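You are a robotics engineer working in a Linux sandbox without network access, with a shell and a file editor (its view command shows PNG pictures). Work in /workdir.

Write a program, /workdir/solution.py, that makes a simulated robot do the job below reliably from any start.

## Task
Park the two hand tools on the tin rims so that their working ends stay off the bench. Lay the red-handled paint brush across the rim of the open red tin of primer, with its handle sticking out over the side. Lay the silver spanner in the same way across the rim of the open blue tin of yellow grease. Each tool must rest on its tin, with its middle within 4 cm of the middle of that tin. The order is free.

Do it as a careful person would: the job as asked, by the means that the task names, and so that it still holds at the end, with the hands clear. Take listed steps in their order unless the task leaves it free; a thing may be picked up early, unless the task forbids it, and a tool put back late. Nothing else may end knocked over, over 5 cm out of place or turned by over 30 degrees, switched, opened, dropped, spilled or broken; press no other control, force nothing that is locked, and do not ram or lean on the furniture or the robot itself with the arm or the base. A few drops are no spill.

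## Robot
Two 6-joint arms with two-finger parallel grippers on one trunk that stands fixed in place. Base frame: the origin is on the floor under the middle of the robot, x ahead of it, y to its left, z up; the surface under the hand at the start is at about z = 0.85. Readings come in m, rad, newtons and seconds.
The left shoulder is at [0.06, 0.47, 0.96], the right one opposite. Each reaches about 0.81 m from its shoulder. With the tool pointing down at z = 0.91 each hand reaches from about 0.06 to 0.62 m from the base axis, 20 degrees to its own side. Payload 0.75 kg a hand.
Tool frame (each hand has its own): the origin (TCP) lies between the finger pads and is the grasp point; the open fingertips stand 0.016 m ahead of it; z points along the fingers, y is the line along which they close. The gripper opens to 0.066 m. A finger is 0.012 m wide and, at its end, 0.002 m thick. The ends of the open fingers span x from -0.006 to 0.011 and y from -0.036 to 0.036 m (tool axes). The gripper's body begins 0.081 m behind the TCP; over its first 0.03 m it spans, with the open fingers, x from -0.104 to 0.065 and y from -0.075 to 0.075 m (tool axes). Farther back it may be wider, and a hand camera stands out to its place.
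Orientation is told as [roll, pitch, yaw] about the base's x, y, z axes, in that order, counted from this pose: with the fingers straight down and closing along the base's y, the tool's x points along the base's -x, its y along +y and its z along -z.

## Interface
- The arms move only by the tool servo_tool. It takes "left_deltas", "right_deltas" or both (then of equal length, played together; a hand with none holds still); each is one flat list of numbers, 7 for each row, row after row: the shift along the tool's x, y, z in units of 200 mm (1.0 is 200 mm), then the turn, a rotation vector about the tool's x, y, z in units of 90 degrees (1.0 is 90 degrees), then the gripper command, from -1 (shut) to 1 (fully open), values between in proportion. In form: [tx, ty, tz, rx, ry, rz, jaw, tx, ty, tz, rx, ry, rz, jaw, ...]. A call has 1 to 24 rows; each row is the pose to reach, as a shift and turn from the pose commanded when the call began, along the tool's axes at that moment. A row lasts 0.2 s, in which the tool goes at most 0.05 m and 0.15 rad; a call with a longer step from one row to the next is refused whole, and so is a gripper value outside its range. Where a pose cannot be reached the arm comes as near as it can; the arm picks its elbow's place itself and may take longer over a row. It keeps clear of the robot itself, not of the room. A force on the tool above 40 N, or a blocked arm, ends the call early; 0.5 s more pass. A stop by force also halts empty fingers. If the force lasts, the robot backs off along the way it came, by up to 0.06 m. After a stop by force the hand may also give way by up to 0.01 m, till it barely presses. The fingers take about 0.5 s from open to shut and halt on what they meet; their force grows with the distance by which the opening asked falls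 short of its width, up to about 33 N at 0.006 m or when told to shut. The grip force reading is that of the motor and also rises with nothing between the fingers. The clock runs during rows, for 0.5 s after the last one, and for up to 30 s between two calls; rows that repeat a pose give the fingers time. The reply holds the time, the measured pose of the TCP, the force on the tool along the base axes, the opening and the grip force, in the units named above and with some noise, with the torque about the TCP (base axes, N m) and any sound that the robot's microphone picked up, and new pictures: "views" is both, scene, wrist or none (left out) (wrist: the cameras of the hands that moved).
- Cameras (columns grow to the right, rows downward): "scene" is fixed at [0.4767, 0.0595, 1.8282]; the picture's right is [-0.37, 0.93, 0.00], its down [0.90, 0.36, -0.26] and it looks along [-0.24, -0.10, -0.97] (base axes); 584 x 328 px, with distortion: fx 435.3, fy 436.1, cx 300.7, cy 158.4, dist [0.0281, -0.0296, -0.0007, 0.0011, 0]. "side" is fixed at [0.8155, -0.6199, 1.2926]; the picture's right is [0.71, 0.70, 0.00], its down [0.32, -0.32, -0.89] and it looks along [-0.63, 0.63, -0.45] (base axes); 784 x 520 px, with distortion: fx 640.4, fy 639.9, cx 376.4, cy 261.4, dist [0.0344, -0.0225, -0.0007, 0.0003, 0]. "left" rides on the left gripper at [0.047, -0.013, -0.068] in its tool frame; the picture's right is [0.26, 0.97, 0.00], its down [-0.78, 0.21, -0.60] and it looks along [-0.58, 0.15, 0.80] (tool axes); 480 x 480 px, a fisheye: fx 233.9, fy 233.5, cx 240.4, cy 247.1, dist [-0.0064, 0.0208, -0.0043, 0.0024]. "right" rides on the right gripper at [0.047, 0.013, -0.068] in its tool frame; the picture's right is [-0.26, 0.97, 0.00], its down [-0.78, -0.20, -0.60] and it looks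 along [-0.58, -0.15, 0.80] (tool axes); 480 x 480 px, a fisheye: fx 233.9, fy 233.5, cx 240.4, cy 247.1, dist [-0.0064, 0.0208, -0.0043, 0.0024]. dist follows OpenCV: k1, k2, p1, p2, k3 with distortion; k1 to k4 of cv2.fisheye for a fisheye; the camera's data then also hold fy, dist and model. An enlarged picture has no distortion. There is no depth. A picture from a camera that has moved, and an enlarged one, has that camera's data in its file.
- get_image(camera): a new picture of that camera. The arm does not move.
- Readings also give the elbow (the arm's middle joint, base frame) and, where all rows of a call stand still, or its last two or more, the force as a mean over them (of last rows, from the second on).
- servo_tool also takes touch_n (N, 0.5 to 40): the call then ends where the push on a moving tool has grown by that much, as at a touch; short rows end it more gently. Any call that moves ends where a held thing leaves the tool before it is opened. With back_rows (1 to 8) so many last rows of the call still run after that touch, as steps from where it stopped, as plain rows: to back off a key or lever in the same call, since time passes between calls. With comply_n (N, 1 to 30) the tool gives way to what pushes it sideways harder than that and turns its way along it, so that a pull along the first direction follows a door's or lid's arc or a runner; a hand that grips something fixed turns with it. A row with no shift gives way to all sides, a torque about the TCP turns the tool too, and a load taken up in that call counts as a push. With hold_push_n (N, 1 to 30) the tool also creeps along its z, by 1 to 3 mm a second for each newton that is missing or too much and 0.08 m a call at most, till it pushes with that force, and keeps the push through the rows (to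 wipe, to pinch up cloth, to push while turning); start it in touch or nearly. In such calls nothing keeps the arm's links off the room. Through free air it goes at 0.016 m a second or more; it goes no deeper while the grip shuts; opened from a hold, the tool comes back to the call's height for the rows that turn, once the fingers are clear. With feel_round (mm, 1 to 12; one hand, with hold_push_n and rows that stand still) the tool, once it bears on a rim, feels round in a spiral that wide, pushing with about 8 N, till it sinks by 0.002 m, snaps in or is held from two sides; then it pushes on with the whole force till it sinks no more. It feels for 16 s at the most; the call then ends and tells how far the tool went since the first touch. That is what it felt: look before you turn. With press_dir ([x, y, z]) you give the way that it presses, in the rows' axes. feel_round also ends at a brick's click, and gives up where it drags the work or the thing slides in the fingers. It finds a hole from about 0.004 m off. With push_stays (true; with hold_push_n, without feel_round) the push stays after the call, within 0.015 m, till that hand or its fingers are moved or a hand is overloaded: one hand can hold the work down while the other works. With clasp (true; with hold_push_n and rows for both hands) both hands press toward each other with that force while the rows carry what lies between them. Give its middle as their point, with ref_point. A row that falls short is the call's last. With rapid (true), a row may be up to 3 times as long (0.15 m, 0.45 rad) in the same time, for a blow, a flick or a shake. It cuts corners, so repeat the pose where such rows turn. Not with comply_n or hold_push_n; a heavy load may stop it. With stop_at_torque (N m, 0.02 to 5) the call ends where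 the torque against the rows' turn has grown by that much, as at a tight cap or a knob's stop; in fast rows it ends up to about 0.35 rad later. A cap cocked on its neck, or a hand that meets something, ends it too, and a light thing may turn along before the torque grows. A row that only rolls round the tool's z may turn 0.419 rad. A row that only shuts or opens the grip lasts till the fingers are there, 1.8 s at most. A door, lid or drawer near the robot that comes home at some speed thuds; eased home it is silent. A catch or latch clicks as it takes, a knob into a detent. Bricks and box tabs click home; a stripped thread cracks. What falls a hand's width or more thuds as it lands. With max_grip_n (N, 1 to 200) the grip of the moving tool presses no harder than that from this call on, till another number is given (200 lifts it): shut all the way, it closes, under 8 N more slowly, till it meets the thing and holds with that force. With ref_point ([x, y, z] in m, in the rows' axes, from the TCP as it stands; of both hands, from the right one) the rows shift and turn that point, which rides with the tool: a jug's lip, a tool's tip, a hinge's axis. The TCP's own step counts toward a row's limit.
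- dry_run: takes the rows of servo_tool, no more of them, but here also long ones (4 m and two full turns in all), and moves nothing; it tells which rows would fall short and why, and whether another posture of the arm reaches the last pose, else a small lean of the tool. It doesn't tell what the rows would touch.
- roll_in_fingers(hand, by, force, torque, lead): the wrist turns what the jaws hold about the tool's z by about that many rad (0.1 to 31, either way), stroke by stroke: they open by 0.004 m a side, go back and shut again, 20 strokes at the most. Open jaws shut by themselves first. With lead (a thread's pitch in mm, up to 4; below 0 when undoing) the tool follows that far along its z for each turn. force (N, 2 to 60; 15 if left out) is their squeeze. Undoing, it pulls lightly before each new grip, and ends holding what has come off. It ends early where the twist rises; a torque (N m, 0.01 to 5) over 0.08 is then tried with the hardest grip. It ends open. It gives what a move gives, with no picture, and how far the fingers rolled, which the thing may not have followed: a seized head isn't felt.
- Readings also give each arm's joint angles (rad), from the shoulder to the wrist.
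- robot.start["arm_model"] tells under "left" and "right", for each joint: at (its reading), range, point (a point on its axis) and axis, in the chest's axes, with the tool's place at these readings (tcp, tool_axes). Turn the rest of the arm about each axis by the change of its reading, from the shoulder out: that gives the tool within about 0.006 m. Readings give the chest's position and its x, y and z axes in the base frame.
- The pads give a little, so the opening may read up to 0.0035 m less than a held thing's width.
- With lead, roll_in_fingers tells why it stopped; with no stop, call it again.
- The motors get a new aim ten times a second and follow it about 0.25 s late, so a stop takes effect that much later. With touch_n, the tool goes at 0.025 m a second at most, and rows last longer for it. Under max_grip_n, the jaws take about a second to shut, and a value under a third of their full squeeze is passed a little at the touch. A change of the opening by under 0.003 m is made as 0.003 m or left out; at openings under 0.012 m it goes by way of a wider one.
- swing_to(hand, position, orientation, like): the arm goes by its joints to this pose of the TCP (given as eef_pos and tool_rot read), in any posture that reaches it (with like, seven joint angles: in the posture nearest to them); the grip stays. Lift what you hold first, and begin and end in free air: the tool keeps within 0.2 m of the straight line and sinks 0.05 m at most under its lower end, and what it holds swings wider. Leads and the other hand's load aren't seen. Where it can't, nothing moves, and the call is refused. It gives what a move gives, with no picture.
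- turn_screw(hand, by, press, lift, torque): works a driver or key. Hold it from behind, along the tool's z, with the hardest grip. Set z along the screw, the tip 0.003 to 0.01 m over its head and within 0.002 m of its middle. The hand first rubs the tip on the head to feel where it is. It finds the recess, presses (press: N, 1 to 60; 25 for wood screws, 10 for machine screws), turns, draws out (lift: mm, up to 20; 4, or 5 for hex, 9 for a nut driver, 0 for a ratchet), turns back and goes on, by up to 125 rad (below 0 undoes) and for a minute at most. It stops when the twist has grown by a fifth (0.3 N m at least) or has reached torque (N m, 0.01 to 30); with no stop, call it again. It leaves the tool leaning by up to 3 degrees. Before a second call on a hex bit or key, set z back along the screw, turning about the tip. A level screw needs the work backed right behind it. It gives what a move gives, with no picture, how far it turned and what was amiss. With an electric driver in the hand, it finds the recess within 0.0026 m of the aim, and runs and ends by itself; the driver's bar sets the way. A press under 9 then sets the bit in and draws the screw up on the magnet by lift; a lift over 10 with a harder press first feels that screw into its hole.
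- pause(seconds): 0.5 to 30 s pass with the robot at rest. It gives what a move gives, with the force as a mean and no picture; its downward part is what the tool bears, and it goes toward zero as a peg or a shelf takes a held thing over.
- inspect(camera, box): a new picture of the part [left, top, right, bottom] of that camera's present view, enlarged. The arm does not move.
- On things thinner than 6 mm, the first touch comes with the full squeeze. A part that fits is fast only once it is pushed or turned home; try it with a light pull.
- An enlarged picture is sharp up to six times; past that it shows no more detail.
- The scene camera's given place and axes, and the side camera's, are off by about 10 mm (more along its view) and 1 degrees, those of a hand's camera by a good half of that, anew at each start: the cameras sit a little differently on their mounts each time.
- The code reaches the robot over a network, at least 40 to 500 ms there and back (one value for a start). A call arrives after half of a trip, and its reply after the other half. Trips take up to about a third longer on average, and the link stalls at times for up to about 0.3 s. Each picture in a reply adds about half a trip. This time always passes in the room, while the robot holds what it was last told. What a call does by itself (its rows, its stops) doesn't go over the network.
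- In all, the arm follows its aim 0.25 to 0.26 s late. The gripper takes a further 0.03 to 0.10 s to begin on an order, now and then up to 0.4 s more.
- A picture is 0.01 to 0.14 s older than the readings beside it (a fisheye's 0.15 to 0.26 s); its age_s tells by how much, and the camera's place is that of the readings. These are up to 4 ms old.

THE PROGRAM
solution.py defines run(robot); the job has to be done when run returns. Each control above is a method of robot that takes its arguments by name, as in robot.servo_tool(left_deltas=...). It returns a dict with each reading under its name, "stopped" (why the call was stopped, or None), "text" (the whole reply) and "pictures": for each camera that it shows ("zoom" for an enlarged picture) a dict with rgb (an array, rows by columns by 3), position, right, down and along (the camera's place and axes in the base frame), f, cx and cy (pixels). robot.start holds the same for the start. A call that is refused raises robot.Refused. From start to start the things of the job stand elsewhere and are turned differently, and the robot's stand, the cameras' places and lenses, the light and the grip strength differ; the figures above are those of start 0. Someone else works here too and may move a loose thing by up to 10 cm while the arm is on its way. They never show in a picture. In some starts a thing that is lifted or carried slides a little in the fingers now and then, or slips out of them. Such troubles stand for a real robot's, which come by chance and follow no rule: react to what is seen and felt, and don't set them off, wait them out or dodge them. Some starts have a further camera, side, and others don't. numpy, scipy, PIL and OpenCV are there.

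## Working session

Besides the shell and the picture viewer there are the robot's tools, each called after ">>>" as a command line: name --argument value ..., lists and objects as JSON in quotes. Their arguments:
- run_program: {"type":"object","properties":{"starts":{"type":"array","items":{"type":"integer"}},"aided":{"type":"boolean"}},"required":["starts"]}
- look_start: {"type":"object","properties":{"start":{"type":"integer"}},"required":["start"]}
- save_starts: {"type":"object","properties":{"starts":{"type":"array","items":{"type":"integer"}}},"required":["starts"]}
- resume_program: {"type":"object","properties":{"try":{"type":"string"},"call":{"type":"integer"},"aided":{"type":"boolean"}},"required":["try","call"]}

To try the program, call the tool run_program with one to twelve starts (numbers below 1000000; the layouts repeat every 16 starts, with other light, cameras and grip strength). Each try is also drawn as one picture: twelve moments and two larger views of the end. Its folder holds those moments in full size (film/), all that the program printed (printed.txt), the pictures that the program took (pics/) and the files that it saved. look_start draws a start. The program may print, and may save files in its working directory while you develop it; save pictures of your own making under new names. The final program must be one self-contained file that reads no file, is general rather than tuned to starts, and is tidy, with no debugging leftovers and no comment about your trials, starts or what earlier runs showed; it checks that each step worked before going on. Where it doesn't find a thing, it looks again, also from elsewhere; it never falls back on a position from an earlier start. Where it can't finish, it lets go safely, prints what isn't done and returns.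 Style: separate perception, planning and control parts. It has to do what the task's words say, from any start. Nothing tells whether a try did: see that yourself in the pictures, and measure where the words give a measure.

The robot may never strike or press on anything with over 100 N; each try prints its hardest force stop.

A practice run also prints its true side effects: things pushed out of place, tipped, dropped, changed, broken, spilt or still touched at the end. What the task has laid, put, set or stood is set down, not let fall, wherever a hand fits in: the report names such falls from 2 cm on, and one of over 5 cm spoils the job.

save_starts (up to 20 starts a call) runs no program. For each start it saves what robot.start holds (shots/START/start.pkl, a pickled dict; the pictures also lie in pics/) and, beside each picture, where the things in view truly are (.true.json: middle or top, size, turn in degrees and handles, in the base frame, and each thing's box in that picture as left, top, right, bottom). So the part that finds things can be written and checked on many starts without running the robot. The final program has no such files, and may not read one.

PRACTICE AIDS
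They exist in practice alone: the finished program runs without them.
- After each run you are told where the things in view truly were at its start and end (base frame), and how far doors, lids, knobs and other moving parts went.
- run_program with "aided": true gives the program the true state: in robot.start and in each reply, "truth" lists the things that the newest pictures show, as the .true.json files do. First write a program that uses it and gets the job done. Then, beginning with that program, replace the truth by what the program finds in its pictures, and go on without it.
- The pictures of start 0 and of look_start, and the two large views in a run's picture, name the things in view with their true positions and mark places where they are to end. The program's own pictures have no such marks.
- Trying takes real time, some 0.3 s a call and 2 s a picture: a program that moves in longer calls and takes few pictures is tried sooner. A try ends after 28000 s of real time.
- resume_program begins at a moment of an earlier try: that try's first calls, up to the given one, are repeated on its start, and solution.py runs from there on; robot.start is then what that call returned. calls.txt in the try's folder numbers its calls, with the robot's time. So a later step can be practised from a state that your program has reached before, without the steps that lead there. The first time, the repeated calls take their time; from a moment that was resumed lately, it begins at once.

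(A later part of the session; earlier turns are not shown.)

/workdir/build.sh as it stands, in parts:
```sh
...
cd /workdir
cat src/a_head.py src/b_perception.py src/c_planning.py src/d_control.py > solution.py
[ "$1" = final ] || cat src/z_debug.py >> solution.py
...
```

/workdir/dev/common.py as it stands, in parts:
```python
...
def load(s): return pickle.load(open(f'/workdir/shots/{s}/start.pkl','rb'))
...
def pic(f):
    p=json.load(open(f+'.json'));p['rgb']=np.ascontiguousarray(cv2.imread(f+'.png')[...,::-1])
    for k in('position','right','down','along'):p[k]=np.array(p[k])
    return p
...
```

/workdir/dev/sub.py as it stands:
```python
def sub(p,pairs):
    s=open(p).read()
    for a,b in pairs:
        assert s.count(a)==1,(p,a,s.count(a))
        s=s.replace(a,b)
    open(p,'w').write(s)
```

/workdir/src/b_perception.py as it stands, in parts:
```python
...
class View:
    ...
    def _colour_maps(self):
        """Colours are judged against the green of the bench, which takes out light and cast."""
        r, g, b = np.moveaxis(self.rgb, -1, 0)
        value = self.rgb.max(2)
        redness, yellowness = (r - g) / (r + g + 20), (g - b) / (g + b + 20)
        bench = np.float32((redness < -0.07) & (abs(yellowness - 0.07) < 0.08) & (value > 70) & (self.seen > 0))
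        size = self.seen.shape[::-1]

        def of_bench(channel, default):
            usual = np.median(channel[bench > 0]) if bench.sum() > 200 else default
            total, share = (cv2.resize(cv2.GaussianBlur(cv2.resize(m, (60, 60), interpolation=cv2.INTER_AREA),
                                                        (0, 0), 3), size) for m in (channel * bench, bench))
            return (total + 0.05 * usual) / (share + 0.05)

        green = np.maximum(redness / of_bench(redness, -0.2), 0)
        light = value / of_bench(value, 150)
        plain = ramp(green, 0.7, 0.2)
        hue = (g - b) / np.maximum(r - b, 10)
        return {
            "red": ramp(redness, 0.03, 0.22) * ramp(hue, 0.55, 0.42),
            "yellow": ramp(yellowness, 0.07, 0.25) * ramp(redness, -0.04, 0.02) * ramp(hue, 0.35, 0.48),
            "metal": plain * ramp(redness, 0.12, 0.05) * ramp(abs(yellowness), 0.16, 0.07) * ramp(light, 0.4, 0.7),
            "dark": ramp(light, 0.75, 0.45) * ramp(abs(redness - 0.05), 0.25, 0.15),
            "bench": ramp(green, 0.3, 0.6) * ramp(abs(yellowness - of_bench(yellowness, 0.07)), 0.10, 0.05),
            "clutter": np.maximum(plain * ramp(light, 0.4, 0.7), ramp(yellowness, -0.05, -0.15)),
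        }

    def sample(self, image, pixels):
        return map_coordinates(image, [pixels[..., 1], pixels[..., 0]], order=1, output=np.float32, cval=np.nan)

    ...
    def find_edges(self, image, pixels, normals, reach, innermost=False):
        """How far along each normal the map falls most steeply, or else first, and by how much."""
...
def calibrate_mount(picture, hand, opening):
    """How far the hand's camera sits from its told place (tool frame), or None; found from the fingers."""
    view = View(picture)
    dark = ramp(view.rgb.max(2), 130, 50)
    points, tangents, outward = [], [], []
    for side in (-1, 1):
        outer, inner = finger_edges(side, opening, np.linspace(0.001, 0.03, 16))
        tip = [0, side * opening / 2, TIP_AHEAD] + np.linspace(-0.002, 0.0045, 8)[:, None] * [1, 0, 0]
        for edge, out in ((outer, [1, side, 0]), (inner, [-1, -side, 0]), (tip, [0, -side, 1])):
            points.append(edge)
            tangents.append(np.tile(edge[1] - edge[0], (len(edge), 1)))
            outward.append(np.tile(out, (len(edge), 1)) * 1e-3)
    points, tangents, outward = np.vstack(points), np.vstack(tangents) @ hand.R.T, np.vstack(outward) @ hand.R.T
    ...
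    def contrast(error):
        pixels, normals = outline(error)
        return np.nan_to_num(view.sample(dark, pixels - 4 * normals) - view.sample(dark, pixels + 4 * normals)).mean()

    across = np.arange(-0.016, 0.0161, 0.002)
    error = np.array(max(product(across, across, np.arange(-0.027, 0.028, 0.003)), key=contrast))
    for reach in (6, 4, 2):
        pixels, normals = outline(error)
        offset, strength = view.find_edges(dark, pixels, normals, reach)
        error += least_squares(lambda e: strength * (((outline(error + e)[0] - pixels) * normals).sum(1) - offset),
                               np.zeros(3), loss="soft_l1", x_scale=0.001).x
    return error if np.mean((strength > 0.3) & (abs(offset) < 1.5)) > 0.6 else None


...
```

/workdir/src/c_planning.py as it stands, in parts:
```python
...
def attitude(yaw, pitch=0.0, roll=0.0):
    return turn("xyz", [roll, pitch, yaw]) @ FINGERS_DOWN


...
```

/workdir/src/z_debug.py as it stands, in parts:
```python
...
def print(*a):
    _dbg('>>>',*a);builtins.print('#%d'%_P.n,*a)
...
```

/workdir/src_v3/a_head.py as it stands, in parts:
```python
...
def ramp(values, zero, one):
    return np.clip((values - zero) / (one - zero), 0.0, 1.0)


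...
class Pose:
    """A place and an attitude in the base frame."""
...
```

View /workdir/dev/v.png

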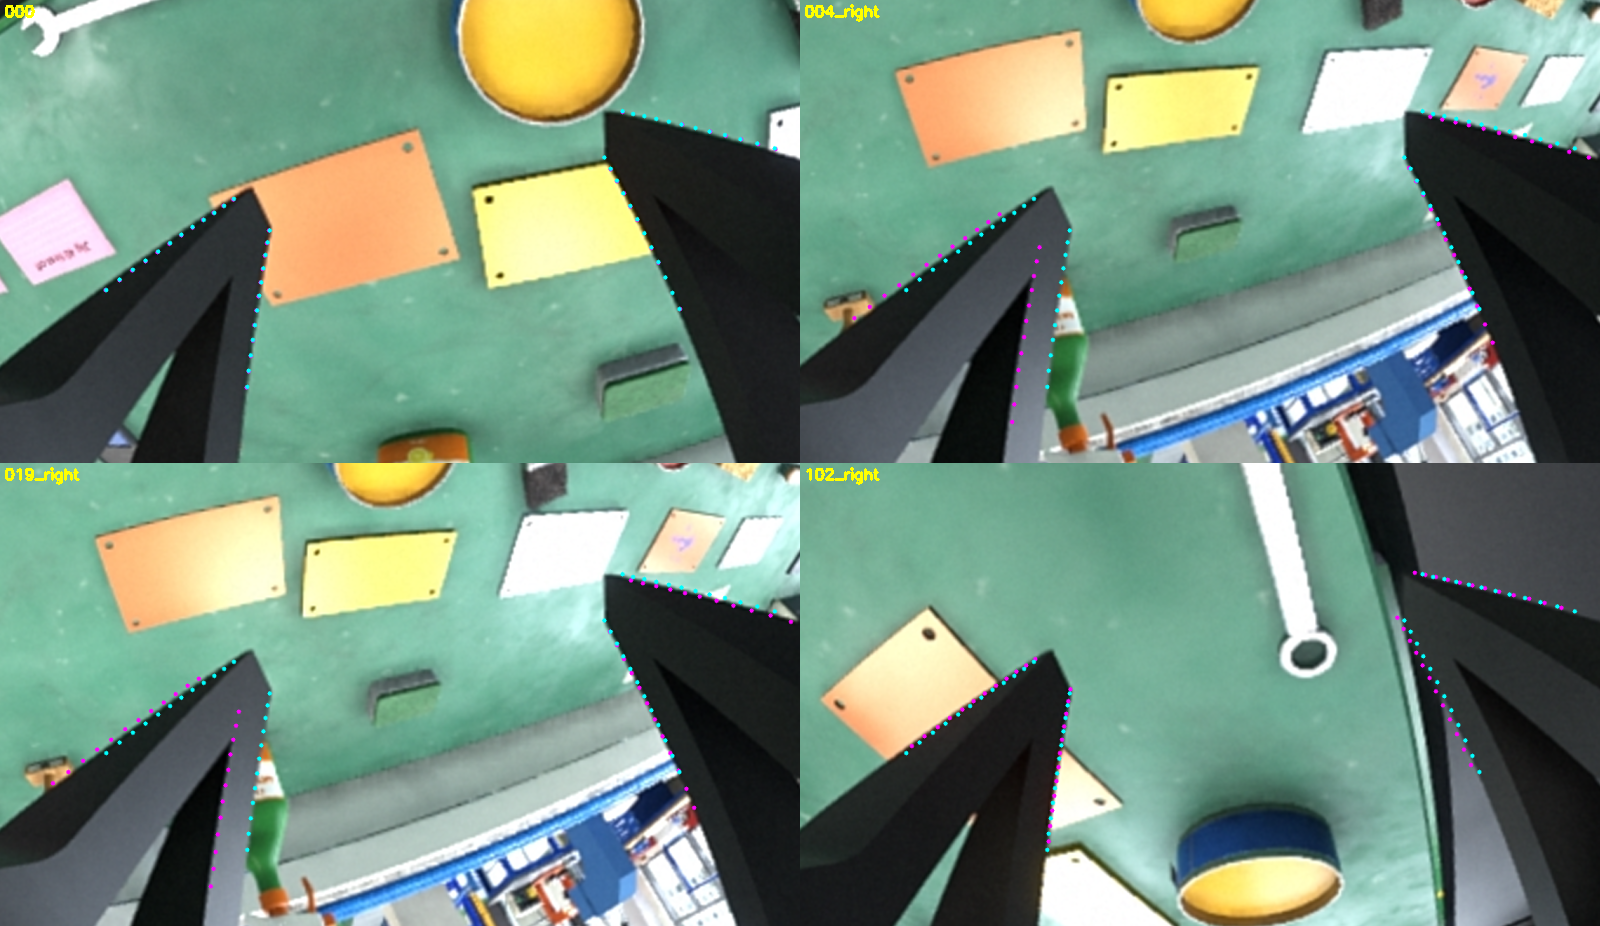

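```bash
cd /workdir && cat > dev/mk_cal.py <<'EOF'
import sys; sys.path.insert(0,'/workdir/dev')
from replay import *
D={}
for run in sorted(glob.glob('/workdir/runs/0*')):
    key=int(run.split('start')[1])
    if int(run.split('/')[-1][:3])<7 or (key,'left') in D or '017_' in run or '018_' in run: continue
    try: log,F=pickle.load(open(run+'/log.pkl','rb'))
    except Exception: continue
    st=log[0][3];W={'left':.066,'right':.066};wid={}
    for n,name,kw,r in log:
        for s in W: W[s]=r.get(s+'_width',W[s])
        wid[n]=dict(W)
    files=sorted(f[:-4] for f in glob.glob(f'{run}/pics/*.png') if '/000_' not in f)
    calls=[n for n,name,kw,r in log if name=='get_image']
    if len(files)!=len(calls): continue
    fileof=dict(zip(calls,files))
    for side in W:
        D[key,side]=[(f'{run}/pics/000_{side}',np.array(st[side+'_eef_pos']),attitude(*st[side+'_tool_rot'][::-1]),st[side+'_width'])]
    seen=set()
    for tag,name,s,camp,h,t in F:
        n,side=int(tag[:3]),tag[4:]
        if tag in seen or h is None or wid[n][side]<.06 or len(D[key,side])>=5: continue
        seen.add(tag)
        if all(np.linalg.norm(h[0]-o[1])>.03 for o in D[key,side]): D[key,side].append((fileof[n],h[0],h[1],wid[n][side]))
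pickle.dump(D,open('/workdir/dev/cal.pkl','wb'));print(len(D),sum(map(len,D.values())))
EOF
cat > dev/t_cal2.py <<'EOF'
import sys; sys.path.insert(0,'/workdir/dev')
from replay import *
from multiprocessing import Pool
cv2.setNumThreads(1)
D=pickle.load(open('/workdir/dev/cal.pkl','rb'))
def one(key): return [calibrate_mount(pic(f),Pose(p,R),w) for f,p,R,w in D[key]]
with Pool(2) as P: E=dict(zip(D,P.map(one,list(D))))
pickle.dump(E,open('/workdir/dev/cal_%s.pkl'%sys.argv[1],'wb'))
dev=[];none=0
for key,es in E.items():
    ok=[e for e in es if e is not None];none+=len(es)-len(ok)
    if not ok: print(key,'NONE');continue
    m=np.median(ok,0);d=[None if e is None else np.linalg.norm(e-m)*1000 for e in es];dev+=[x for x in d if x is not None]
    if any(x is not None and x>2.5 for x in d): print(key,m*1000,[None if x is None else round(float(x),1) for x in d])
print('n',len(dev),'none',none,'dev p50/90/97',np.percentile(dev,[50,90,97]),'range',np.abs([np.median([e for e in es if e is not None],0) for es in E.values() if any(e is not None for e in es)]).max(0)*1000)
EOF
python3 dev/mk_cal.py; export OMP_NUM_THREADS=1 OPENBLAS_NUM_THREADS=1; time python3 dev/t_cal2.py old
```

```text
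116 470
(10, 'right') [ 8.4  0.6 -7.7] [0.4, 0.2, 0.1, 0.2, 21.2]
(219, 'right') [-5.4 -6.1  1.8] [0.4, 0.3, 9.5, 0.3]
(323, 'right') [-3.6  2.4  2. ] [0.1, 11.9, 0.5, 0.1]
(325, 'right') [ 2.1 -0.8  6.7] [1.0, 10.5, 2.2, 1.0, 23.2]
(328, 'right') [5.8 1.3 1.4] [0.1, 11.7, 0.0, 0.1]
(329, 'right') [-2.   0.7 -7. ] [0.5, 12.0, 0.0]
(347, 'right') [-1.1 -4.2  5.4] [1.8, 11.7, 0.8, 0.3, 2.9]
n 463 none 7 dev p50/90/97 [0.2 0.6 1.1] range [12.7  9.8 16. ]
real	2m59.637s
user	5m47.747s
sys	0m3.120s
```

```bash
cd /workdir && python3 - <<'EOF'
import sys; sys.path.insert(0,'dev')
from sub import sub
sub('src/b_perception.py',[("""            "bench": ramp(green""","""            "finger": np.maximum(ramp(value, 130, 50), plain * ramp(light, 1.0, 0.75)),
            "bench": ramp(green"""),
("""    dark = ramp(view.rgb.max(2), 130, 50)
""","""    finger = view.maps["finger"]
"""),
("""        return np.nan_to_num(view.sample(dark, pixels - 4 * normals) - view.sample(dark, pixels + 4 * normals)).mean()
""","""        inside, outside = view.sample(finger, pixels - 4 * normals), view.sample(finger, pixels + 4 * normals)
        return np.nan_to_num(inside - outside).mean()
"""),
("view.find_edges(dark, pixels, normals, reach)","view.find_edges(finger, pixels, normals, reach)")])
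EOF
cat >> dev/t_cal2.py <<'EOF'
O=pickle.load(open('/workdir/dev/cal_old.pkl','rb'));med=lambda es:np.median([e for e in es if e is not None],0)
for side in('left','right'):
    d=np.array([med(E[k])-med(O[k]) for k in E if k[1]==side])*1000;print(side,'shift vs old',d.mean(0).round(2),d.std(0).round(2),abs(d).max(0))
EOF
export OMP_NUM_THREADS=1 OPENBLAS_NUM_THREADS=1; time python3 dev/t_cal2.py new
```

```text
(10, 'right') [ 8.4  0.7 -7.7] [0.1, 0.2, 0.1, 0.1, 21.1]
(346, 'right') [  2.6   5.4 -16.2] [0.0, 0.6, 6.3]
(347, 'right') [-1.2 -4.5  4.9] [1.6, 2.0, 1.1, 0.0, 3.2]
n 457 none 13 dev p50/90/97 [0.2 0.5 0.8] range [12.9  9.8 16.2]
left shift vs old [ 0.1 -0.  -0.3] [0.1 0.  0.2] [0.2 0.2 1. ]
right shift vs old [ 0.   0.  -0.3] [0.1 0.1 0.2] [0.2 1.  0.7]
real	2m38.219s
user	5m9.807s
sys	0m2.497s
```

```bash
cd /workdir && ./build.sh && wc -l src/*.py solution.py && cat src/a_head.py src/b_perception.py
```

```text
    74 src/a_head.py
   385 src/b_perception.py
   240 src/c_planning.py
   465 src/d_control.py
    80 src/z_debug.py
    31 src/z_scen.py
  1244 solution.py
  2519 total
"""Park the paint brush and the spanner across the rims of their tins.

Perception fits outline models of the things to the pictures, planning picks an
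arm and the hand's attitude, and control steers by the hand's own camera, which
is calibrated on the fingers, and feels for the bench and the rim.
"""
from copy import copy
from dataclasses import dataclass
from itertools import product

import cv2
import numpy as np
from scipy.ndimage import map_coordinates
from scipy.optimize import least_squares
from scipy.spatial.transform import Rotation

BENCH_Z = 0.85
TIN_RADIUS = 0.0555
TIN_HEIGHT = 0.040
RIM_Z = BENCH_Z + TIN_HEIGHT
TIP_AHEAD = 0.016           # fingertips beyond the TCP
FULL_OPENING = 0.066
FINGERS_DOWN = np.diag([-1.0, 1.0, -1.0])
UP = np.array([0.0, 0.0, 1.0])


def turn(axes, angles):
    return Rotation.from_euler(axes, angles).as_matrix()


def wrap(angle):
    return (angle + np.pi) % (2 * np.pi) - np.pi


def ramp(values, zero, one):
    return np.clip((values - zero) / (one - zero), 0.0, 1.0)


def apart(a, b):
    """Distance as seen from above."""
    return np.linalg.norm((a - b)[..., :2], axis=-1)


@dataclass
class Pose:
    """A place and an attitude in the base frame."""
    p: np.ndarray
    R: np.ndarray

    def __call__(self, points):
        return self.p + np.asarray(points) @ self.R.T

    def __matmul__(self, other):
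        return Pose(self(other.p), self.R @ other.R)

    def inverse(self):
        return Pose(-self.R.T @ self.p, self.R.T)

    def shifted(self, by):
        return Pose(self.p + by, self.R)

    @property
    def heading(self):
        return np.arctan2(self.R[1, 0], self.R[0, 0])

    @property
    def slope(self):
        return np.arcsin(np.clip(self.R[2, 0], -1, 1))


def angle_between(a, b):
    return Rotation.from_matrix(a.R.T @ b.R).magnitude()


# ---------------------------------------------------------------- perception

SURE = 0.6                  # support from which a sighting is believed
SURE_OF_TIN = 0.8           # more for a tin in a new place, since any blob of its colour fits a circle in part
GRAIN = 0.0007              # detail finer than this is not in the outline models


@dataclass
class Patch:
    """An evenly coloured part of a thing; outlines (x, y, z in mm) run anticlockwise, holes clockwise."""
    colour: str
    weight: float
    outlines: list


class Shape:
    """What a thing looks like from above, in its own frame (x along a tool)."""

    def __init__(self, name, patches, rest_z, half_length, is_round=False):
        self.name, self.patches = name, patches
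        self.rest_z, self.half_length, self.is_round = rest_z, half_length, is_round
        points, tangents, colours = [], [], []
        for patch in patches:
            for outline in patch.outlines:
                ring = np.vstack([outline, outline[:1]]) / 1000
                run = np.r_[0, np.cumsum(np.linalg.norm(np.diff(ring[:, :2], axis=0), axis=1))]
                at = np.arange(0.001, run[-1], 0.003)
                here, ahead = (np.transpose([np.interp(s, run, axis) for axis in ring.T]) for s in (at, at + 0.0005))
                points.append(here)
                tangents.append(ahead - here)
                colours += [patch.colour] * len(at)
        self.points, self.tangents = np.vstack(points), np.vstack(tangents)
        self.outward = np.cross(self.tangents, UP)
        self.colours = np.array(colours)
        self.trust = np.where(self.colours == "dark", 0.4, 1.0)     # glare greys what is dark, and shadows mimic it
        self.half_width = abs(self.points[:, 1]).max()
        self.footprint = self.points[::3] * [1, 2, 0]               # with room for fingers at its sides
        self.colour = patches[0].colour

    def templates(self, heading, scale, cell):
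        """For each colour, a kernel that is positive on the patch and negative round it."""
        half = int(np.ceil((self.half_length + 0.02) * scale / cell))
        spin = turn("z", heading)[:2, :2] * scale / cell / 1000
        reach = np.ones((2 * int(round(0.008 / cell)) + 1,) * 2, np.uint8)
        for patch in self.patches:
            inside = np.zeros((2 * half + 1,) * 2, np.uint8)
            cv2.fillPoly(inside, [np.int32((o[:, :2] @ spin.T + half) * 16) for o in patch.outlines], 1, shift=4)
            around = cv2.dilate(inside, reach) - inside
            yield patch.colour, np.float32(patch.weight * (inside / inside.sum() - around / around.sum()))


def arc(x, radius, start, stop, z):
    angles = np.radians(np.linspace(start, stop, 30, endpoint=False))
    return np.c_[x + radius * np.cos(angles), radius * np.sin(angles), np.full(30, z)]


def mirrored(profile):
    """The outline of a symmetric part from its (x, half width, z) points."""
    side = np.array(profile, float)
    return np.vstack([side * [1, -1, 1], side[::-1]])


def brush_shape():
    grip = [(-110, 1), (-107, 7.5), (-102, 12), (-94, 14), (-80, 15.4), (-65, 14.8), (-50, 12.3), (-35, 10.2),
            (-28, 10.1), (-20, 11.4), (-10, 15.9), (0, 20), (9, 22.4)]
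    handle = mirrored([(x, half, 1) for x, half in grip] + [(18, 23.6, 5), (18, 19.6, 7)])
    ferrule = mirrored([(18, 19.6, 7), (18, 24.3, 5), (55, 24.3, 5), (55, 20.3, 8.5)])
    bristles = mirrored([(55, 20.3, 8.5), (55, 24.7, 3), (110, 26.7, 1)])
    return Shape("paint brush", [Patch("red", 0.55, [handle]), Patch("metal", 0.25, [ferrule]),
                                 Patch("dark", 0.20, [bristles])], 0.0085, 0.110)


def spanner_shape():
    jaw = [(x, y, 0.5) for x, y in ((98.6, -7.3), (83.4, -7.1), (82, 5.5), (86.2, 8), (99.4, 12))]
    shank = np.array([(-76, -7, -1), (68, -7, -1)])
    body = np.vstack([arc(-87.7, 13.2, 32, 339, 1.5), shank, arc(85, 18, 204, 320, 0.5), jaw,
                      arc(85, 18, 45, 160, 0.5), shank[::-1] * [1, -1, 1]])
    return Shape("spanner", [Patch("metal", 1.0, [body, arc(-87.7, 8, 360, 0, 1.5)])], 0.004, 0.101)


def tin_shape(name, colour):
    """A tin is known by the inner edge of its rim; its frame lies in the rim's middle."""
    return Shape(name, [Patch(colour, 1.0, [arc(0, 52.5, 0, 360, 0)])], TIN_HEIGHT, TIN_RADIUS, True)


BRUSH, SPANNER = brush_shape(), spanner_shape()
PRIMER, GREASE = tin_shape("primer tin", "red"), tin_shape("grease tin", "yellow")
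THINGS = (PRIMER, GREASE, BRUSH, SPANNER)


def finger_edges(side, opening, lengths):
    """The outer and the inner silhouette edge of a finger, at these lengths from its tip (tool frame)."""
    back = np.asarray(lengths)[:, None]
    outer = [0.0057, opening / 2 + 0.004, TIP_AHEAD] + back * [0.229, 0.357, -1]
    inner = [-0.0031, opening / 2, TIP_AHEAD] + back * [-0.349, 0.093, -1]
    return outer * [1, side, 1], inner * [1, side, 1]


def camera_pose(picture):
    axes = np.array([picture["right"], picture["down"], picture["along"]]).T
    return Pose(np.array(picture["position"]), Rotation.from_matrix(axes).as_matrix())


class View:
    """A hand camera's picture with its lens model and soft maps of the colours that matter (NaN where hidden)."""

    def __init__(self, picture, hand=None, opening=FULL_OPENING, mount_error=np.zeros(3)):
        self.lens = picture
        self.rgb = cv2.GaussianBlur(np.float32(picture["rgb"]), (0, 0), 0.6)
        self.camera = camera_pose(picture)
        self.hand = hand
        self.seen = np.ones(self.rgb.shape[:2], np.uint8)
        if hand is not None:
            self.camera = self.camera.shifted(hand.R @ mount_error)
            self._hide_fingers(opening)
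        self.maps = {name: np.where(self.seen > 0, image, np.nan) for name, image in self._colour_maps().items()}

    def project(self, points):
        lens, k = self.lens, self.lens["dist"]
        x, y, z = np.moveaxis((points - self.camera.p) @ self.camera.R, -1, 0)
        r = np.hypot(x, y) + 1e-12
        a = np.minimum(np.arctan2(r, z), 1.7)
        gain = a * (1 + k[0] * a**2 + k[1] * a**4 + k[2] * a**6 + k[3] * a**8) / r
        return np.stack([lens["cx"] + lens["f"] * gain * x, lens["cy"] + lens["fy"] * gain * y], -1)

    def overlooks(self, point):
        """False where the camera sees a place at too flat an angle to tell how far off it is."""
        return apart(self.camera.p, point) < 1.7 * (self.camera.p[2] - point[2])

    def _hide_fingers(self, opening):
        rows, cols = np.indices(self.seen.shape)
        self.seen[np.hypot(cols - self.lens["cx"], rows - self.lens["cy"]) > 1.12 * self.lens["f"]] = 0
        for side in (-1, 1):
            outer, inner = finger_edges(side, opening, np.linspace(0, 0.085, 18))
            flank = np.linspace(outer[-1], inner[-1] + [0, side * 0.08, 0], 8)
            outline = np.int32(self.project(self.hand(np.vstack([outer, flank, inner[::-1]]))))
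            cv2.fillPoly(self.seen, [outline], 0)
            cv2.polylines(self.seen, [outline], True, 0, 5)

    def without(self, shape, pose, colour):
        """The same view with one colour left out where this thing is."""
        covered = np.zeros_like(self.seen)
        for patch, drop in product(shape.patches, (0, shape.rest_z / 2, shape.rest_z)):
            own = shape.colours == patch.colour
            outline = pose(shape.points[own] + shape.outward[own] * 6 - drop * UP)
            cv2.fillPoly(covered, [np.int32(self.project(outline))], 1)
        other = copy(self)
        other.maps = {**self.maps, colour: np.where(covered > 0, np.nan, self.maps[colour])}
        return other

    def _colour_maps(self):
        """Colours are judged against the green of the bench, which takes out light and cast."""
        r, g, b = np.moveaxis(self.rgb, -1, 0)
        value = self.rgb.max(2)
        redness, yellowness = (r - g) / (r + g + 20), (g - b) / (g + b + 20)
        bench = np.float32((redness < -0.07) & (abs(yellowness - 0.07) < 0.08) & (value > 70) & (self.seen > 0))
        size = self.seen.shape[::-1]

        def of_bench(channel, default):
            usual = np.median(channel[bench > 0]) if bench.sum() > 200 else default
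            total, share = (cv2.resize(cv2.GaussianBlur(cv2.resize(m, (60, 60), interpolation=cv2.INTER_AREA),
                                                        (0, 0), 3), size) for m in (channel * bench, bench))
            return (total + 0.05 * usual) / (share + 0.05)

        green = np.maximum(redness / of_bench(redness, -0.2), 0)
        light = value / of_bench(value, 150)
        plain = ramp(green, 0.7, 0.2)
        hue = (g - b) / np.maximum(r - b, 10)
        return {
            "red": ramp(redness, 0.03, 0.22) * ramp(hue, 0.55, 0.42),
            "yellow": ramp(yellowness, 0.07, 0.25) * ramp(redness, -0.04, 0.02) * ramp(hue, 0.35, 0.48),
            "metal": plain * ramp(redness, 0.12, 0.05) * ramp(abs(yellowness), 0.16, 0.07) * ramp(light, 0.4, 0.7),
            "dark": ramp(light, 0.75, 0.45) * ramp(abs(redness - 0.05), 0.25, 0.15),
            "finger": np.maximum(ramp(value, 130, 50), plain * ramp(light, 1.0, 0.75)),
            "bench": ramp(green, 0.3, 0.6) * ramp(abs(yellowness - of_bench(yellowness, 0.07)), 0.10, 0.05),
            "clutter": np.maximum(plain * ramp(light, 0.4, 0.7), ramp(yellowness, -0.05, -0.15)),
        }

    def sample(self, image, pixels):
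        return map_coordinates(image, [pixels[..., 1], pixels[..., 0]], order=1, output=np.float32, cval=np.nan)

    def normals(self, points, tangents, outward):
        """Pixels of outline points, and the outline's outward normals in the picture."""
        pixels = self.project(points)
        along = self.project(points + tangents) - pixels
        normals = np.c_[-along[:, 1], along[:, 0]] / (np.linalg.norm(along, axis=1)[:, None] + 1e-9)
        return pixels, normals * np.sign(((self.project(points + outward) - pixels) * normals).sum(1))[:, None]

    def find_edges(self, image, pixels, normals, reach, innermost=False):
        """How far along each normal the map falls most steeply, or else first, and by how much."""
        steps = np.arange(-reach - 2, reach + 2.01, 0.5)
        line = pixels[:, None] + steps[:, None] * normals[:, None]
        profile = self.sample(image, line)
        if innermost:
            profile = np.minimum(profile, np.fmin.accumulate(profile, axis=1))
        fall = np.nan_to_num(profile[:, :-8] - profile[:, 8:] + profile[:, 2:-6] - profile[:, 6:-2]) / 2
        steps = steps[4:-4]
        best = (fall * (1 - 0.4 * (steps / reach) ** 2)).argmax(1)
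        peak = np.maximum(fall, 0) ** 2 * (abs(steps - steps[best][:, None]) <= 2) + 1e-9
        return (peak * steps).sum(1) / peak.sum(1), np.maximum(fall[np.arange(len(best)), best], 0)


@dataclass
class Sighting:
    pose: Pose
    support: float          # share of the outline in view that the picture bears out
    in_view: float          # share of the outline in view

    @property
    def merit(self):
        return self.support * min(self.in_view, 0.8) ** 0.5


def calibrate_mount(picture, hand, opening):
    """How far the hand's camera sits from its told place (tool frame), or None; found from the fingers."""
    view = View(picture)
    finger = view.maps["finger"]
    points, tangents, outward = [], [], []
    for side in (-1, 1):
        outer, inner = finger_edges(side, opening, np.linspace(0.001, 0.03, 16))
        tip = [0, side * opening / 2, TIP_AHEAD] + np.linspace(-0.002, 0.0045, 8)[:, None] * [1, 0, 0]
        for edge, out in ((outer, [1, side, 0]), (inner, [-1, -side, 0]), (tip, [0, -side, 1])):
            points.append(edge)
            tangents.append(np.tile(edge[1] - edge[0], (len(edge), 1)))
            outward.append(np.tile(out, (len(edge), 1)) * 1e-3)
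    points, tangents, outward = np.vstack(points), np.vstack(tangents) @ hand.R.T, np.vstack(outward) @ hand.R.T

    def outline(error):
        return view.normals(hand(points - error), tangents, outward)

    def contrast(error):
        pixels, normals = outline(error)
        inside, outside = view.sample(finger, pixels - 4 * normals), view.sample(finger, pixels + 4 * normals)
        return np.nan_to_num(inside - outside).mean()

    across = np.arange(-0.016, 0.0161, 0.002)
    error = np.array(max(product(across, across, np.arange(-0.027, 0.028, 0.003)), key=contrast))
    for reach in (6, 4, 2):
        pixels, normals = outline(error)
        offset, strength = view.find_edges(finger, pixels, normals, reach)
        error += least_squares(lambda e: strength * (((outline(error + e)[0] - pixels) * normals).sum(1) - offset),
                               np.zeros(3), loss="soft_l1", x_scale=0.001).x
    return error if np.mean((strength > 0.3) & (abs(offset) < 1.5)) > 0.6 else None


def measure_outline(view, shape, pose, reach):
    """Where the picture's edges lie beside an outline, counted in pixels or, where that is more, in GRAIN."""
    points = pose(shape.points)
    pixels, normals = view.normals(points, shape.tangents @ pose.R.T, shape.outward @ pose.R.T)
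    grain = np.maximum(1.0, GRAIN * view.lens["f"] / np.linalg.norm(points - view.camera.p, axis=1))[:, None]
    offset, strength, in_view = np.zeros((3, len(pixels)))
    for patch in shape.patches:
        own = shape.colours == patch.colour
        offset[own], strength[own] = view.find_edges(view.maps[patch.colour], pixels[own],
                                                     (normals * grain)[own], reach, innermost=shape.is_round)
        in_view[own] = np.isfinite(view.sample(view.maps[patch.colour], pixels[own]))
    return pixels, normals / grain, offset, strength, in_view > 0


def fit_outline(view, shape, pose, expected, height_slack=0.015):
    """Refine a pose on the picture's edges; height and tilt are drawn towards the expected pose."""
    grain = max(GRAIN, np.linalg.norm(pose.p - view.camera.p) / view.lens["f"])
    for distance in (0.012, 0.008, 0.005, 0.003, 0.002, 0.002):
        reach = max(2.0, round(distance / grain))
        pixels, normals, offset, strength, in_view = measure_outline(view, shape, pose, reach)
        weight = 0.5 * shape.trust * ramp(strength, 0.1, 0.5)
        spread = max(1.0, reach / 3)

        def moved(x, pose=pose):
            return Pose(pose.p + x[:3], Rotation.from_rotvec(x[3:6]).as_matrix() @ pose.R)

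        def residuals(x):
            new = moved(x)
            miss = (((view.project(new(shape.points)) - pixels) * normals).sum(1) + x[6] - offset) / spread
            lean = new.R.T @ expected.R[:, 2]
            return np.r_[weight * miss / (1 + miss**2) ** 0.375, lean[:2] / 0.06,
                         (new.p[2] - expected.p[2]) / height_slack, x[:3] / 0.05, x[5] / 0.3,
                         x[6] / (0.01 if shape.is_round else 0.5)]

        pose = moved(least_squares(residuals, np.zeros(7), x_scale=[0.002] * 3 + [0.02] * 3 + [1], max_nfev=12).x)
    agrees = (strength > 0.25) & (abs(offset) < max(1.3, 0.0012 / grain)) & in_view
    return Sighting(pose, shape.trust @ agrees / max(shape.trust @ in_view, 1), in_view.mean())


def match_templates(view, shape, z, low, high, count=4):
    """Likely level poses at height z within the rectangle low..high, from a view laid flat."""
    cell = 0.003
    margin = shape.half_length + 0.02
    xs, ys = (np.arange(a - margin, b + margin, cell) for a, b in zip(low, high))
    grid = np.stack([*np.meshgrid(xs, ys), np.full((len(ys), len(xs)), z)], -1)
    pixels = np.float32(view.project(grid))
    flat = {patch.colour: cv2.remap(np.float32(np.nan_to_num(view.maps[patch.colour])), pixels, None, cv2.INTER_LINEAR)
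            for patch in shape.patches}
    headings = [0.0] if shape.is_round else np.radians(np.arange(0, 360, 6))
    choices = list(product(headings, (0.9, 1.0, 1.1, 1.2)))
    best, chosen = np.full(grid.shape[:2], -1.0), np.zeros(grid.shape[:2], int)
    for index, (heading, scale) in enumerate(choices):
        score = sum(cv2.filter2D(flat[colour], -1, kernel, borderType=cv2.BORDER_CONSTANT)
                    for colour, kernel in shape.templates(heading, scale, cell))
        chosen[score > best] = index
        best = np.maximum(best, score)
    best[((grid[..., :2] < low) | (grid[..., :2] > high)).any(-1)] = -1
    for _ in range(count):
        peak = np.unravel_index(best.argmax(), best.shape)
        if best[peak] < 0.2:
            return
        heading, scale = choices[chosen[peak]]
        place = view.camera.p + (grid[peak] - view.camera.p) / scale
        for flip in ([0.0] if shape.is_round else [0.0, np.pi]):
            yield Pose(place, turn("z", heading + flip))
        best[apart(grid, grid[peak]) < 0.03] = -1


def best_of(sightings, least_in_view, least_support=SURE):
    sure = [seen for seen in sightings if seen.in_view > least_in_view and seen.support > least_support]
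    return max(sure, key=lambda seen: seen.merit, default=None)


def ways_to_rest(shape, pose, tins):
    """How a thing found about here may lie: on the bench, across a rim or leaning on one."""
    ways = [(BENCH_Z, 0.0)]
    for tin in tins:
        along, across, _ = pose.inverse()(tin.p)
        if abs(across) < TIN_RADIUS + 0.02 and abs(along) < TIN_RADIUS + 0.03:
            ways.append((tin.p[2], 0.0))
        if abs(across) < TIN_RADIUS + 0.02 and 0.03 < abs(along) < TIN_RADIUS + shape.half_length:
            ways.append((tin.p[2] - 0.012, 0.28 * np.sign(along)))
    return [Pose(np.r_[pose.p[:2], z + shape.rest_z], pose.R @ turn("y", -slope)) for z, slope in ways]


def locate(view, shape, centre, span, tins=(), least_in_view=0.5, least_support=SURE):
    """The best sighting of a thing within span (x, y) of a place, or None."""
    starts = match_templates(view, shape, BENCH_Z + shape.rest_z, centre[:2] - span, centre[:2] + span)
    return best_of([fit_outline(view, shape, Pose(pose.p, way.R), way)
                    for pose in starts for way in ways_to_rest(shape, pose, tins)], least_in_view, least_support)


def follow(view, shape, last, least_in_view=0.25, height_slack=0.015):
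    """Find a thing again close to where it was last seen, or None."""
    direct = best_of([fit_outline(view, shape, last, last, height_slack)], least_in_view)
    if direct and direct.support > 0.8:
        return direct
    starts = [Pose(pose.p, turn("z", pose.heading - last.heading) @ last.R) for pose in
              match_templates(view, shape, last.p[2], last.p[:2] - 0.05, last.p[:2] + 0.05, count=2)]
    return best_of([fit_outline(view, shape, pose, last, height_slack) for pose in [last, *starts]], least_in_view)


def view_for(shape, view, scene):
    """The view without what would be taken for this thing's edge, or hides it."""
    for other, pose in scene.items():
        if shape.is_round and not other.is_round or (shape, other) == (BRUSH, PRIMER):
            view = view.without(other, pose, shape.colour)
    return view


def clutter_at(points, views):
    """The share of these points that none of the views shows to be bare bench."""
    samples = [view.sample(view.maps["clutter"], view.project(points)) for view in views]
    return np.nan_to_num(np.fmin.reduce(samples), nan=0.5).mean()


def room_to_edge(view, place):
    """How much bench there is between a place and the robot, as far as that matters."""
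    back, aside = np.meshgrid(np.arange(0, 0.081, 0.005), np.linspace(-0.25, 0.25, 51))
    pixels = view.project(np.stack([place[0] - back, place[1] + aside, np.full_like(back, place[2])], -1))
    bench, clutter = (view.sample(view.maps[name], pixels) for name in ("bench", "clutter"))
    beyond = np.maximum(1 - bench - clutter, 0)
    return back[0, np.nansum(bench - 2 * beyond, axis=0).cumsum().argmax()]


def find_things(view):
    """Sightings of the tins and tools that a view of the bench shows."""
    centre, span = np.array([0.40, view.camera.p[1]]), np.array([0.25, 0.38])
    found = {}
    # A tool may hide part of a tin, so the tins are only guessed at first, and settled once the tools are known.
    for shape, least_support in ((PRIMER, 0.45), (GREASE, 0.45), (BRUSH, SURE), (SPANNER, SURE),
                                 (PRIMER, SURE_OF_TIN), (GREASE, SURE_OF_TIN)):
        found.pop(shape, None)
        scene = {other: seen.pose for other, seen in found.items()}
        tins = [pose for other, pose in scene.items() if other.is_round and not shape.is_round]
        seen = locate(view_for(shape, view, scene), shape, centre, span, tins, least_support=least_support)
        if seen:
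            found[shape] = seen
    return found
```

```bash
cd /workdir && cat src/c_planning.py
```

```text
# ------------------------------------------------------------------ planning

TIP = np.array([0.001, 0.0, TIP_AHEAD])     # between the fingertips, in the tool frame
CARRY_GAP = 0.028                           # under a carried tool, above what it passes
HOVER_GAP = 0.10                            # under the fingertips at the first close look
EDGE_ROOM = 0.07                            # from a tool that is lifted high to the bench's edge
LEAST_SPARE = 0.022                         # nearer to full stretch the joints' friction reads as a large force
BODY = np.array(list(product((-0.104, -0.06, -0.02, 0.02, 0.065), (-0.075, -0.025, 0.025, 0.075), [-0.081])))


@dataclass(frozen=True)
class Job:
    tool: Shape
    tin: Shape
    tip_gap: float      # fingertips above the tool's underside; below zero they feel for the bench
    holds: tuple        # places to pinch: (x along the tool, its width there, cost)


JOBS = (Job(BRUSH, PRIMER, 0.003, ((-0.030, 0.021, 0.0), (-0.045, 0.024, 1.5), (0.034, 0.048, 4.0))),
        Job(SPANNER, GREASE, -0.004, ((0.003, 0.013, 0.0), (0.020, 0.013, 0.7), (-0.015, 0.013, 0.7),
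                                      (0.036, 0.013, 2.0), (-0.032, 0.013, 2.0))))


def attitude(yaw, pitch=0.0, roll=0.0):
    return turn("xyz", [roll, pitch, yaw]) @ FINGERS_DOWN


def angles_of(R):
    """Yaw, pitch and roll of a hand's attitude."""
    return Rotation.from_matrix(R @ FINGERS_DOWN).as_euler("xyz")[::-1]


def hand_at(tip, R):
    return Pose(tip - R @ TIP, R)


class Reach:
    """The geometry of one arm, as far as choosing poses needs it."""

    def __init__(self, model, chest):
        points = np.array(model["point"]) + chest
        self.shoulder = points[1]
        self.full = np.linalg.norm(points[3] - points[1]) + np.linalg.norm(points[5] - points[3])
        self.hand_length = np.linalg.norm(model["tcp"] + chest - points[5])

    def wrist(self, hand):
        return hand([0, 0, -self.hand_length]) - self.shoulder

    def spare(self, hand):
        """How much farther the arm could stretch."""
        return self.full - np.linalg.norm(self.wrist(hand))

    def bearing(self, hand):
        x, y, _ = self.wrist(hand)
        return np.arctan2(y, x)

    def twist(self, hand):
        """The turn of the last joint from its middle."""
        return wrap(angles_of(hand.R)[0] - self.bearing(hand))

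    def nearest(self, hand):
        """The pose itself, or drawn in towards the shoulder until it is in reach."""
        wrist = self.wrist(hand)
        radius = np.hypot(*wrist[:2])
        most = np.sqrt(max((self.full - LEAST_SPARE) ** 2 - wrist[2] ** 2, 0.01))
        return hand.shifted(-max(0.0, radius - most) / radius * wrist * [1, 1, 0])

    def strain(self, hand):
        """A cost that grows towards the limits of the arm and is infinite beyond them."""
        spare, twist = self.spare(hand), abs(self.twist(hand))
        if spare < LEAST_SPARE + 0.004 or twist > 2.75 or np.hypot(*self.wrist(hand)[:2]) < 0.16:
            return np.inf
        return 3 * (max(0.0, 0.065 - spare) / 0.03) ** 2 + 0.1 * twist + 3 * max(0.0, twist - 2.3)


@dataclass
class Grasp:
    """How a hand takes a tool."""
    side: str
    x: float
    width: float
    opening: float
    flip: float         # 0 or pi between the tool's heading and the hand's yaw
    pitch: float
    roll: float

    def hand(self, shape, tool, gap=0.0):
        """The hand's pose with the fingertips this far above the tool's underside."""
        return hand_at(tool([self.x, 0, -shape.rest_z]) + gap * UP,
                       attitude(tool.heading + self.flip, self.pitch, self.roll))


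def axis_points(shape, pose):
    """Middles of the discs that make up a thing, as seen from above."""
    if shape.is_round:
        return pose.p[None]
    return pose(np.linspace(-1, 1, 13)[:, None] * [shape.half_length - 0.01, 0, 0])


def clearance(points, shape, pose):
    """The least room that points have beside a thing as they come down to these places."""
    middles = axis_points(shape, pose)
    depth = middles[:, 2] + (0 if shape.is_round else shape.rest_z) - points[:, None, 2]
    room = apart(points[:, None], middles) - (TIN_RADIUS if shape.is_round else shape.half_width)
    if shape.is_round and depth.max() < 0.010:
        room = abs(room)        # fingertips that hardly dip under the rim may also stand inside it
    return np.hypot(np.maximum(room, 0), np.minimum(depth, 0)).min() + min(0.0, np.where(depth > 0, room, 0).min())


def hand_trouble(job, grasp, scene, view):
    """A cost for what stands or lies where the fingers and the gripper's body come down."""
    hand = grasp.hand(job.tool, scene[job.tool])
    points = [BODY]
    for side in (-1, 1):
        outer, inner = finger_edges(side, grasp.opening, np.linspace(0, 0.05, 6))
        points += [outer, inner, np.c_[inner[:, 0], outer[:, 1:]], np.c_[outer[:, 0], inner[:, 1:]]]
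    points = hand(np.vstack(points))
    cost = sum((max(0.0, 0.009 - clearance(points, shape, pose)) / 0.005) ** 2
               for shape, pose in scene.items() if shape is not job.tool)
    if view is not None:
        out = np.linspace(grasp.width / 2 + 0.006, grasp.opening / 2 + 0.006, 4)
        spots = scene[job.tool]([[grasp.x + dx, side * y, -job.tool.rest_z]
                                 for dx, side, y in product((-0.006, 0, 0.006), (-1, 1), out)])
        cost += 8 * np.nan_to_num(view.sample(view.maps["clutter"], view.project(spots))).mean()
    return cost


def crowding(job, laid, others, reaches):
    """A cost for laying the tool where it comes near other things or the arms' bases."""
    own = axis_points(job.tool, laid)
    wanted = [(reach.shoulder[None], 0.16) for reach in reaches.values()]
    wanted += [(axis_points(shape, pose), 0.12 if shape.is_round else 0.08) for shape, pose in others.items()]
    return sum((max(0.0, room - apart(own[:, None], points).min()) / 0.02) ** 2 for points, room in wanted)


def tilt_cost(R):
    tilt = np.arccos(np.clip(-R[2, 2], -1, 1))
    return 1.5 * tilt + 8 * tilt**2 if tilt < 0.7 else np.inf


def cost_to_lay(job, laid, in_hand, twist, reach, others, reaches):
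    hand = laid.shifted(CARRY_GAP * UP) @ in_hand.inverse()
    cost = reach.strain(hand)
    if np.isfinite(cost):
        cost += 0.25 * abs(reach.twist(hand) - twist) + crowding(job, laid, others, reaches)
    return cost


def laid_pose(job, tin, heading, in_hand):
    """The tool across the rim, shifted a little so that the fingers open inside the tin."""
    hold = in_hand.inverse()(TIP)[0]
    shift = -np.sign(hold) * np.clip(abs(hold) - 0.024, 0, 0.012)
    middle = Pose(tin.p, tin.R @ turn("z", heading - tin.heading))
    return Pose(middle([shift, 0, job.tool.rest_z]), middle.R)


def best_lay(job, in_hand, twist, reach, scene, reaches):
    """The cost of the best heading to lay a held tool on its tin, and that heading."""
    others = {shape: pose for shape, pose in scene.items() if shape not in (job.tool, job.tin)}
    return min((cost_to_lay(job, laid_pose(job, scene[job.tin], heading, in_hand), in_hand, twist, reach, others,
                            reaches), heading) for heading in np.radians(np.arange(0, 360, 10)))


def best_spot(job, in_hand, twist, reach, scene, reaches, views, near):
    """A free place on the bench for a held tool, as close to a given point as may be."""
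    others = {shape: pose for shape, pose in scene.items() if shape is not job.tool}
    spots = [Pose(np.array([x, y, BENCH_Z + job.tool.rest_z]), turn("z", heading)) for x, y, heading in
             product((0.35, 0.38), np.arange(-0.48, 0.49, 0.02), np.radians(np.arange(0, 360, 20)))]
    return min(spots, key=lambda spot: 25 * apart(spot.p, near) + 60 * clutter_at(spot(job.tool.footprint), views)
               + cost_to_lay(job, spot, in_hand, twist, reach, others, reaches))


def plan_grasp(job, scene, reaches, tried, view=None, sides=("left", "right")):
    """The cheapest grasp, if possible one from which the same hand can go on to the tin; or None."""
    tool, options = scene[job.tool], []
    for side, (x, width, cost), play, flip, pitch, roll in product(
            sides, job.holds, (0.022, 0.013), (0.0, np.pi), np.radians([0, -12, 12, -22, 22, -32, 32]),
            np.radians([0, -9, 9])):
        grasp = Grasp(side, x, width, min(width + play, FULL_OPENING), flip, pitch, roll)
        hand = grasp.hand(job.tool, tool, 0.04)
        cost += reaches[side].strain(hand) + (tilt_cost(hand.R) + tilt_cost(tool.R.T @ hand.R)) / 2
        cost += 15 * abs(roll) + 150 * (0.022 - play)
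        cost += 0.6 * sum((failed.side, failed.x, failed.flip) == (side, x, flip) for failed in tried) ** 2
        if view is not None:
            cost += 0.4 * angle_between(view.hand, hand)
        options.append((cost, grasp, hand))
    best, chosen = np.inf, None
    for cost, grasp, hand in sorted(options, key=lambda option: option[0]):
        if cost >= best:
            break
        cost += hand_trouble(job, grasp, scene, view)
        if cost < best:
            reach, in_hand = reaches[grasp.side], grasp.hand(job.tool, tool).inverse() @ tool
            cost += min(best_lay(job, in_hand, reach.twist(hand), reach, scene, reaches)[0], 15.0)
        if cost < best:
            best, chosen = cost, grasp
    return chosen


def way_in(job, scene, room):
    """A free shift that takes a tool away from the bench's edge, or None."""
    outline = scene[job.tool](job.tool.footprint)
    for share, aside in product((1.0, 0.6), (0.0, -0.02, 0.02)):
        shift = np.array([share * (EDGE_ROOM - room), aside, 0.0])
        if shift[0] > 0.012 and all(clearance(outline + shift, shape, pose) > 0.012
                                    for shape, pose in scene.items() if shape is not job.tool):
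            return shift
    return None


def carry_height(job, start, goal, scene):
    """How high the underside of a tool has to be on its way from start to goal."""
    path = np.linspace(start, goal, 12)[:, None]
    passed = [2 * shape.rest_z for shape, pose in scene.items() if not shape.is_round and shape is not job.tool
              and apart(path, axis_points(shape, pose)).min() < job.tool.half_length + 0.04]
    return RIM_Z + max(passed, default=0.0) + CARRY_GAP


def underside(shape, pose):
    return pose.p[2] - abs(pose.R[2, 0]) * shape.half_length - shape.rest_z


def is_between_fingers(shape, in_hand):
    along, across, above = in_hand.inverse()(TIP)
    return abs(along) < shape.half_length and abs(across) < 0.007 and abs(above + shape.rest_z) < 0.015


def viewpoint(tin, reach):
    """A pose of the hand from which its camera sees all that lies on a tin."""
    x, y, _ = tin.p - reach.shoulder
    return Pose(tin.p + 0.17 * UP, attitude(np.arctan2(y, x), -0.26))


def height_over_rim(job, tool, tin):
    return tin.R[:, 2] @ (tool.p - tin.p) - job.tool.rest_z


def is_parked(job, scene):
    tool, tin = scene[job.tool], scene[job.tin]
    return apart(tool.p, tin.p) < 0.027 and abs(height_over_rim(job, tool, tin)) < 0.022 and abs(tool.slope) < 0.2
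```

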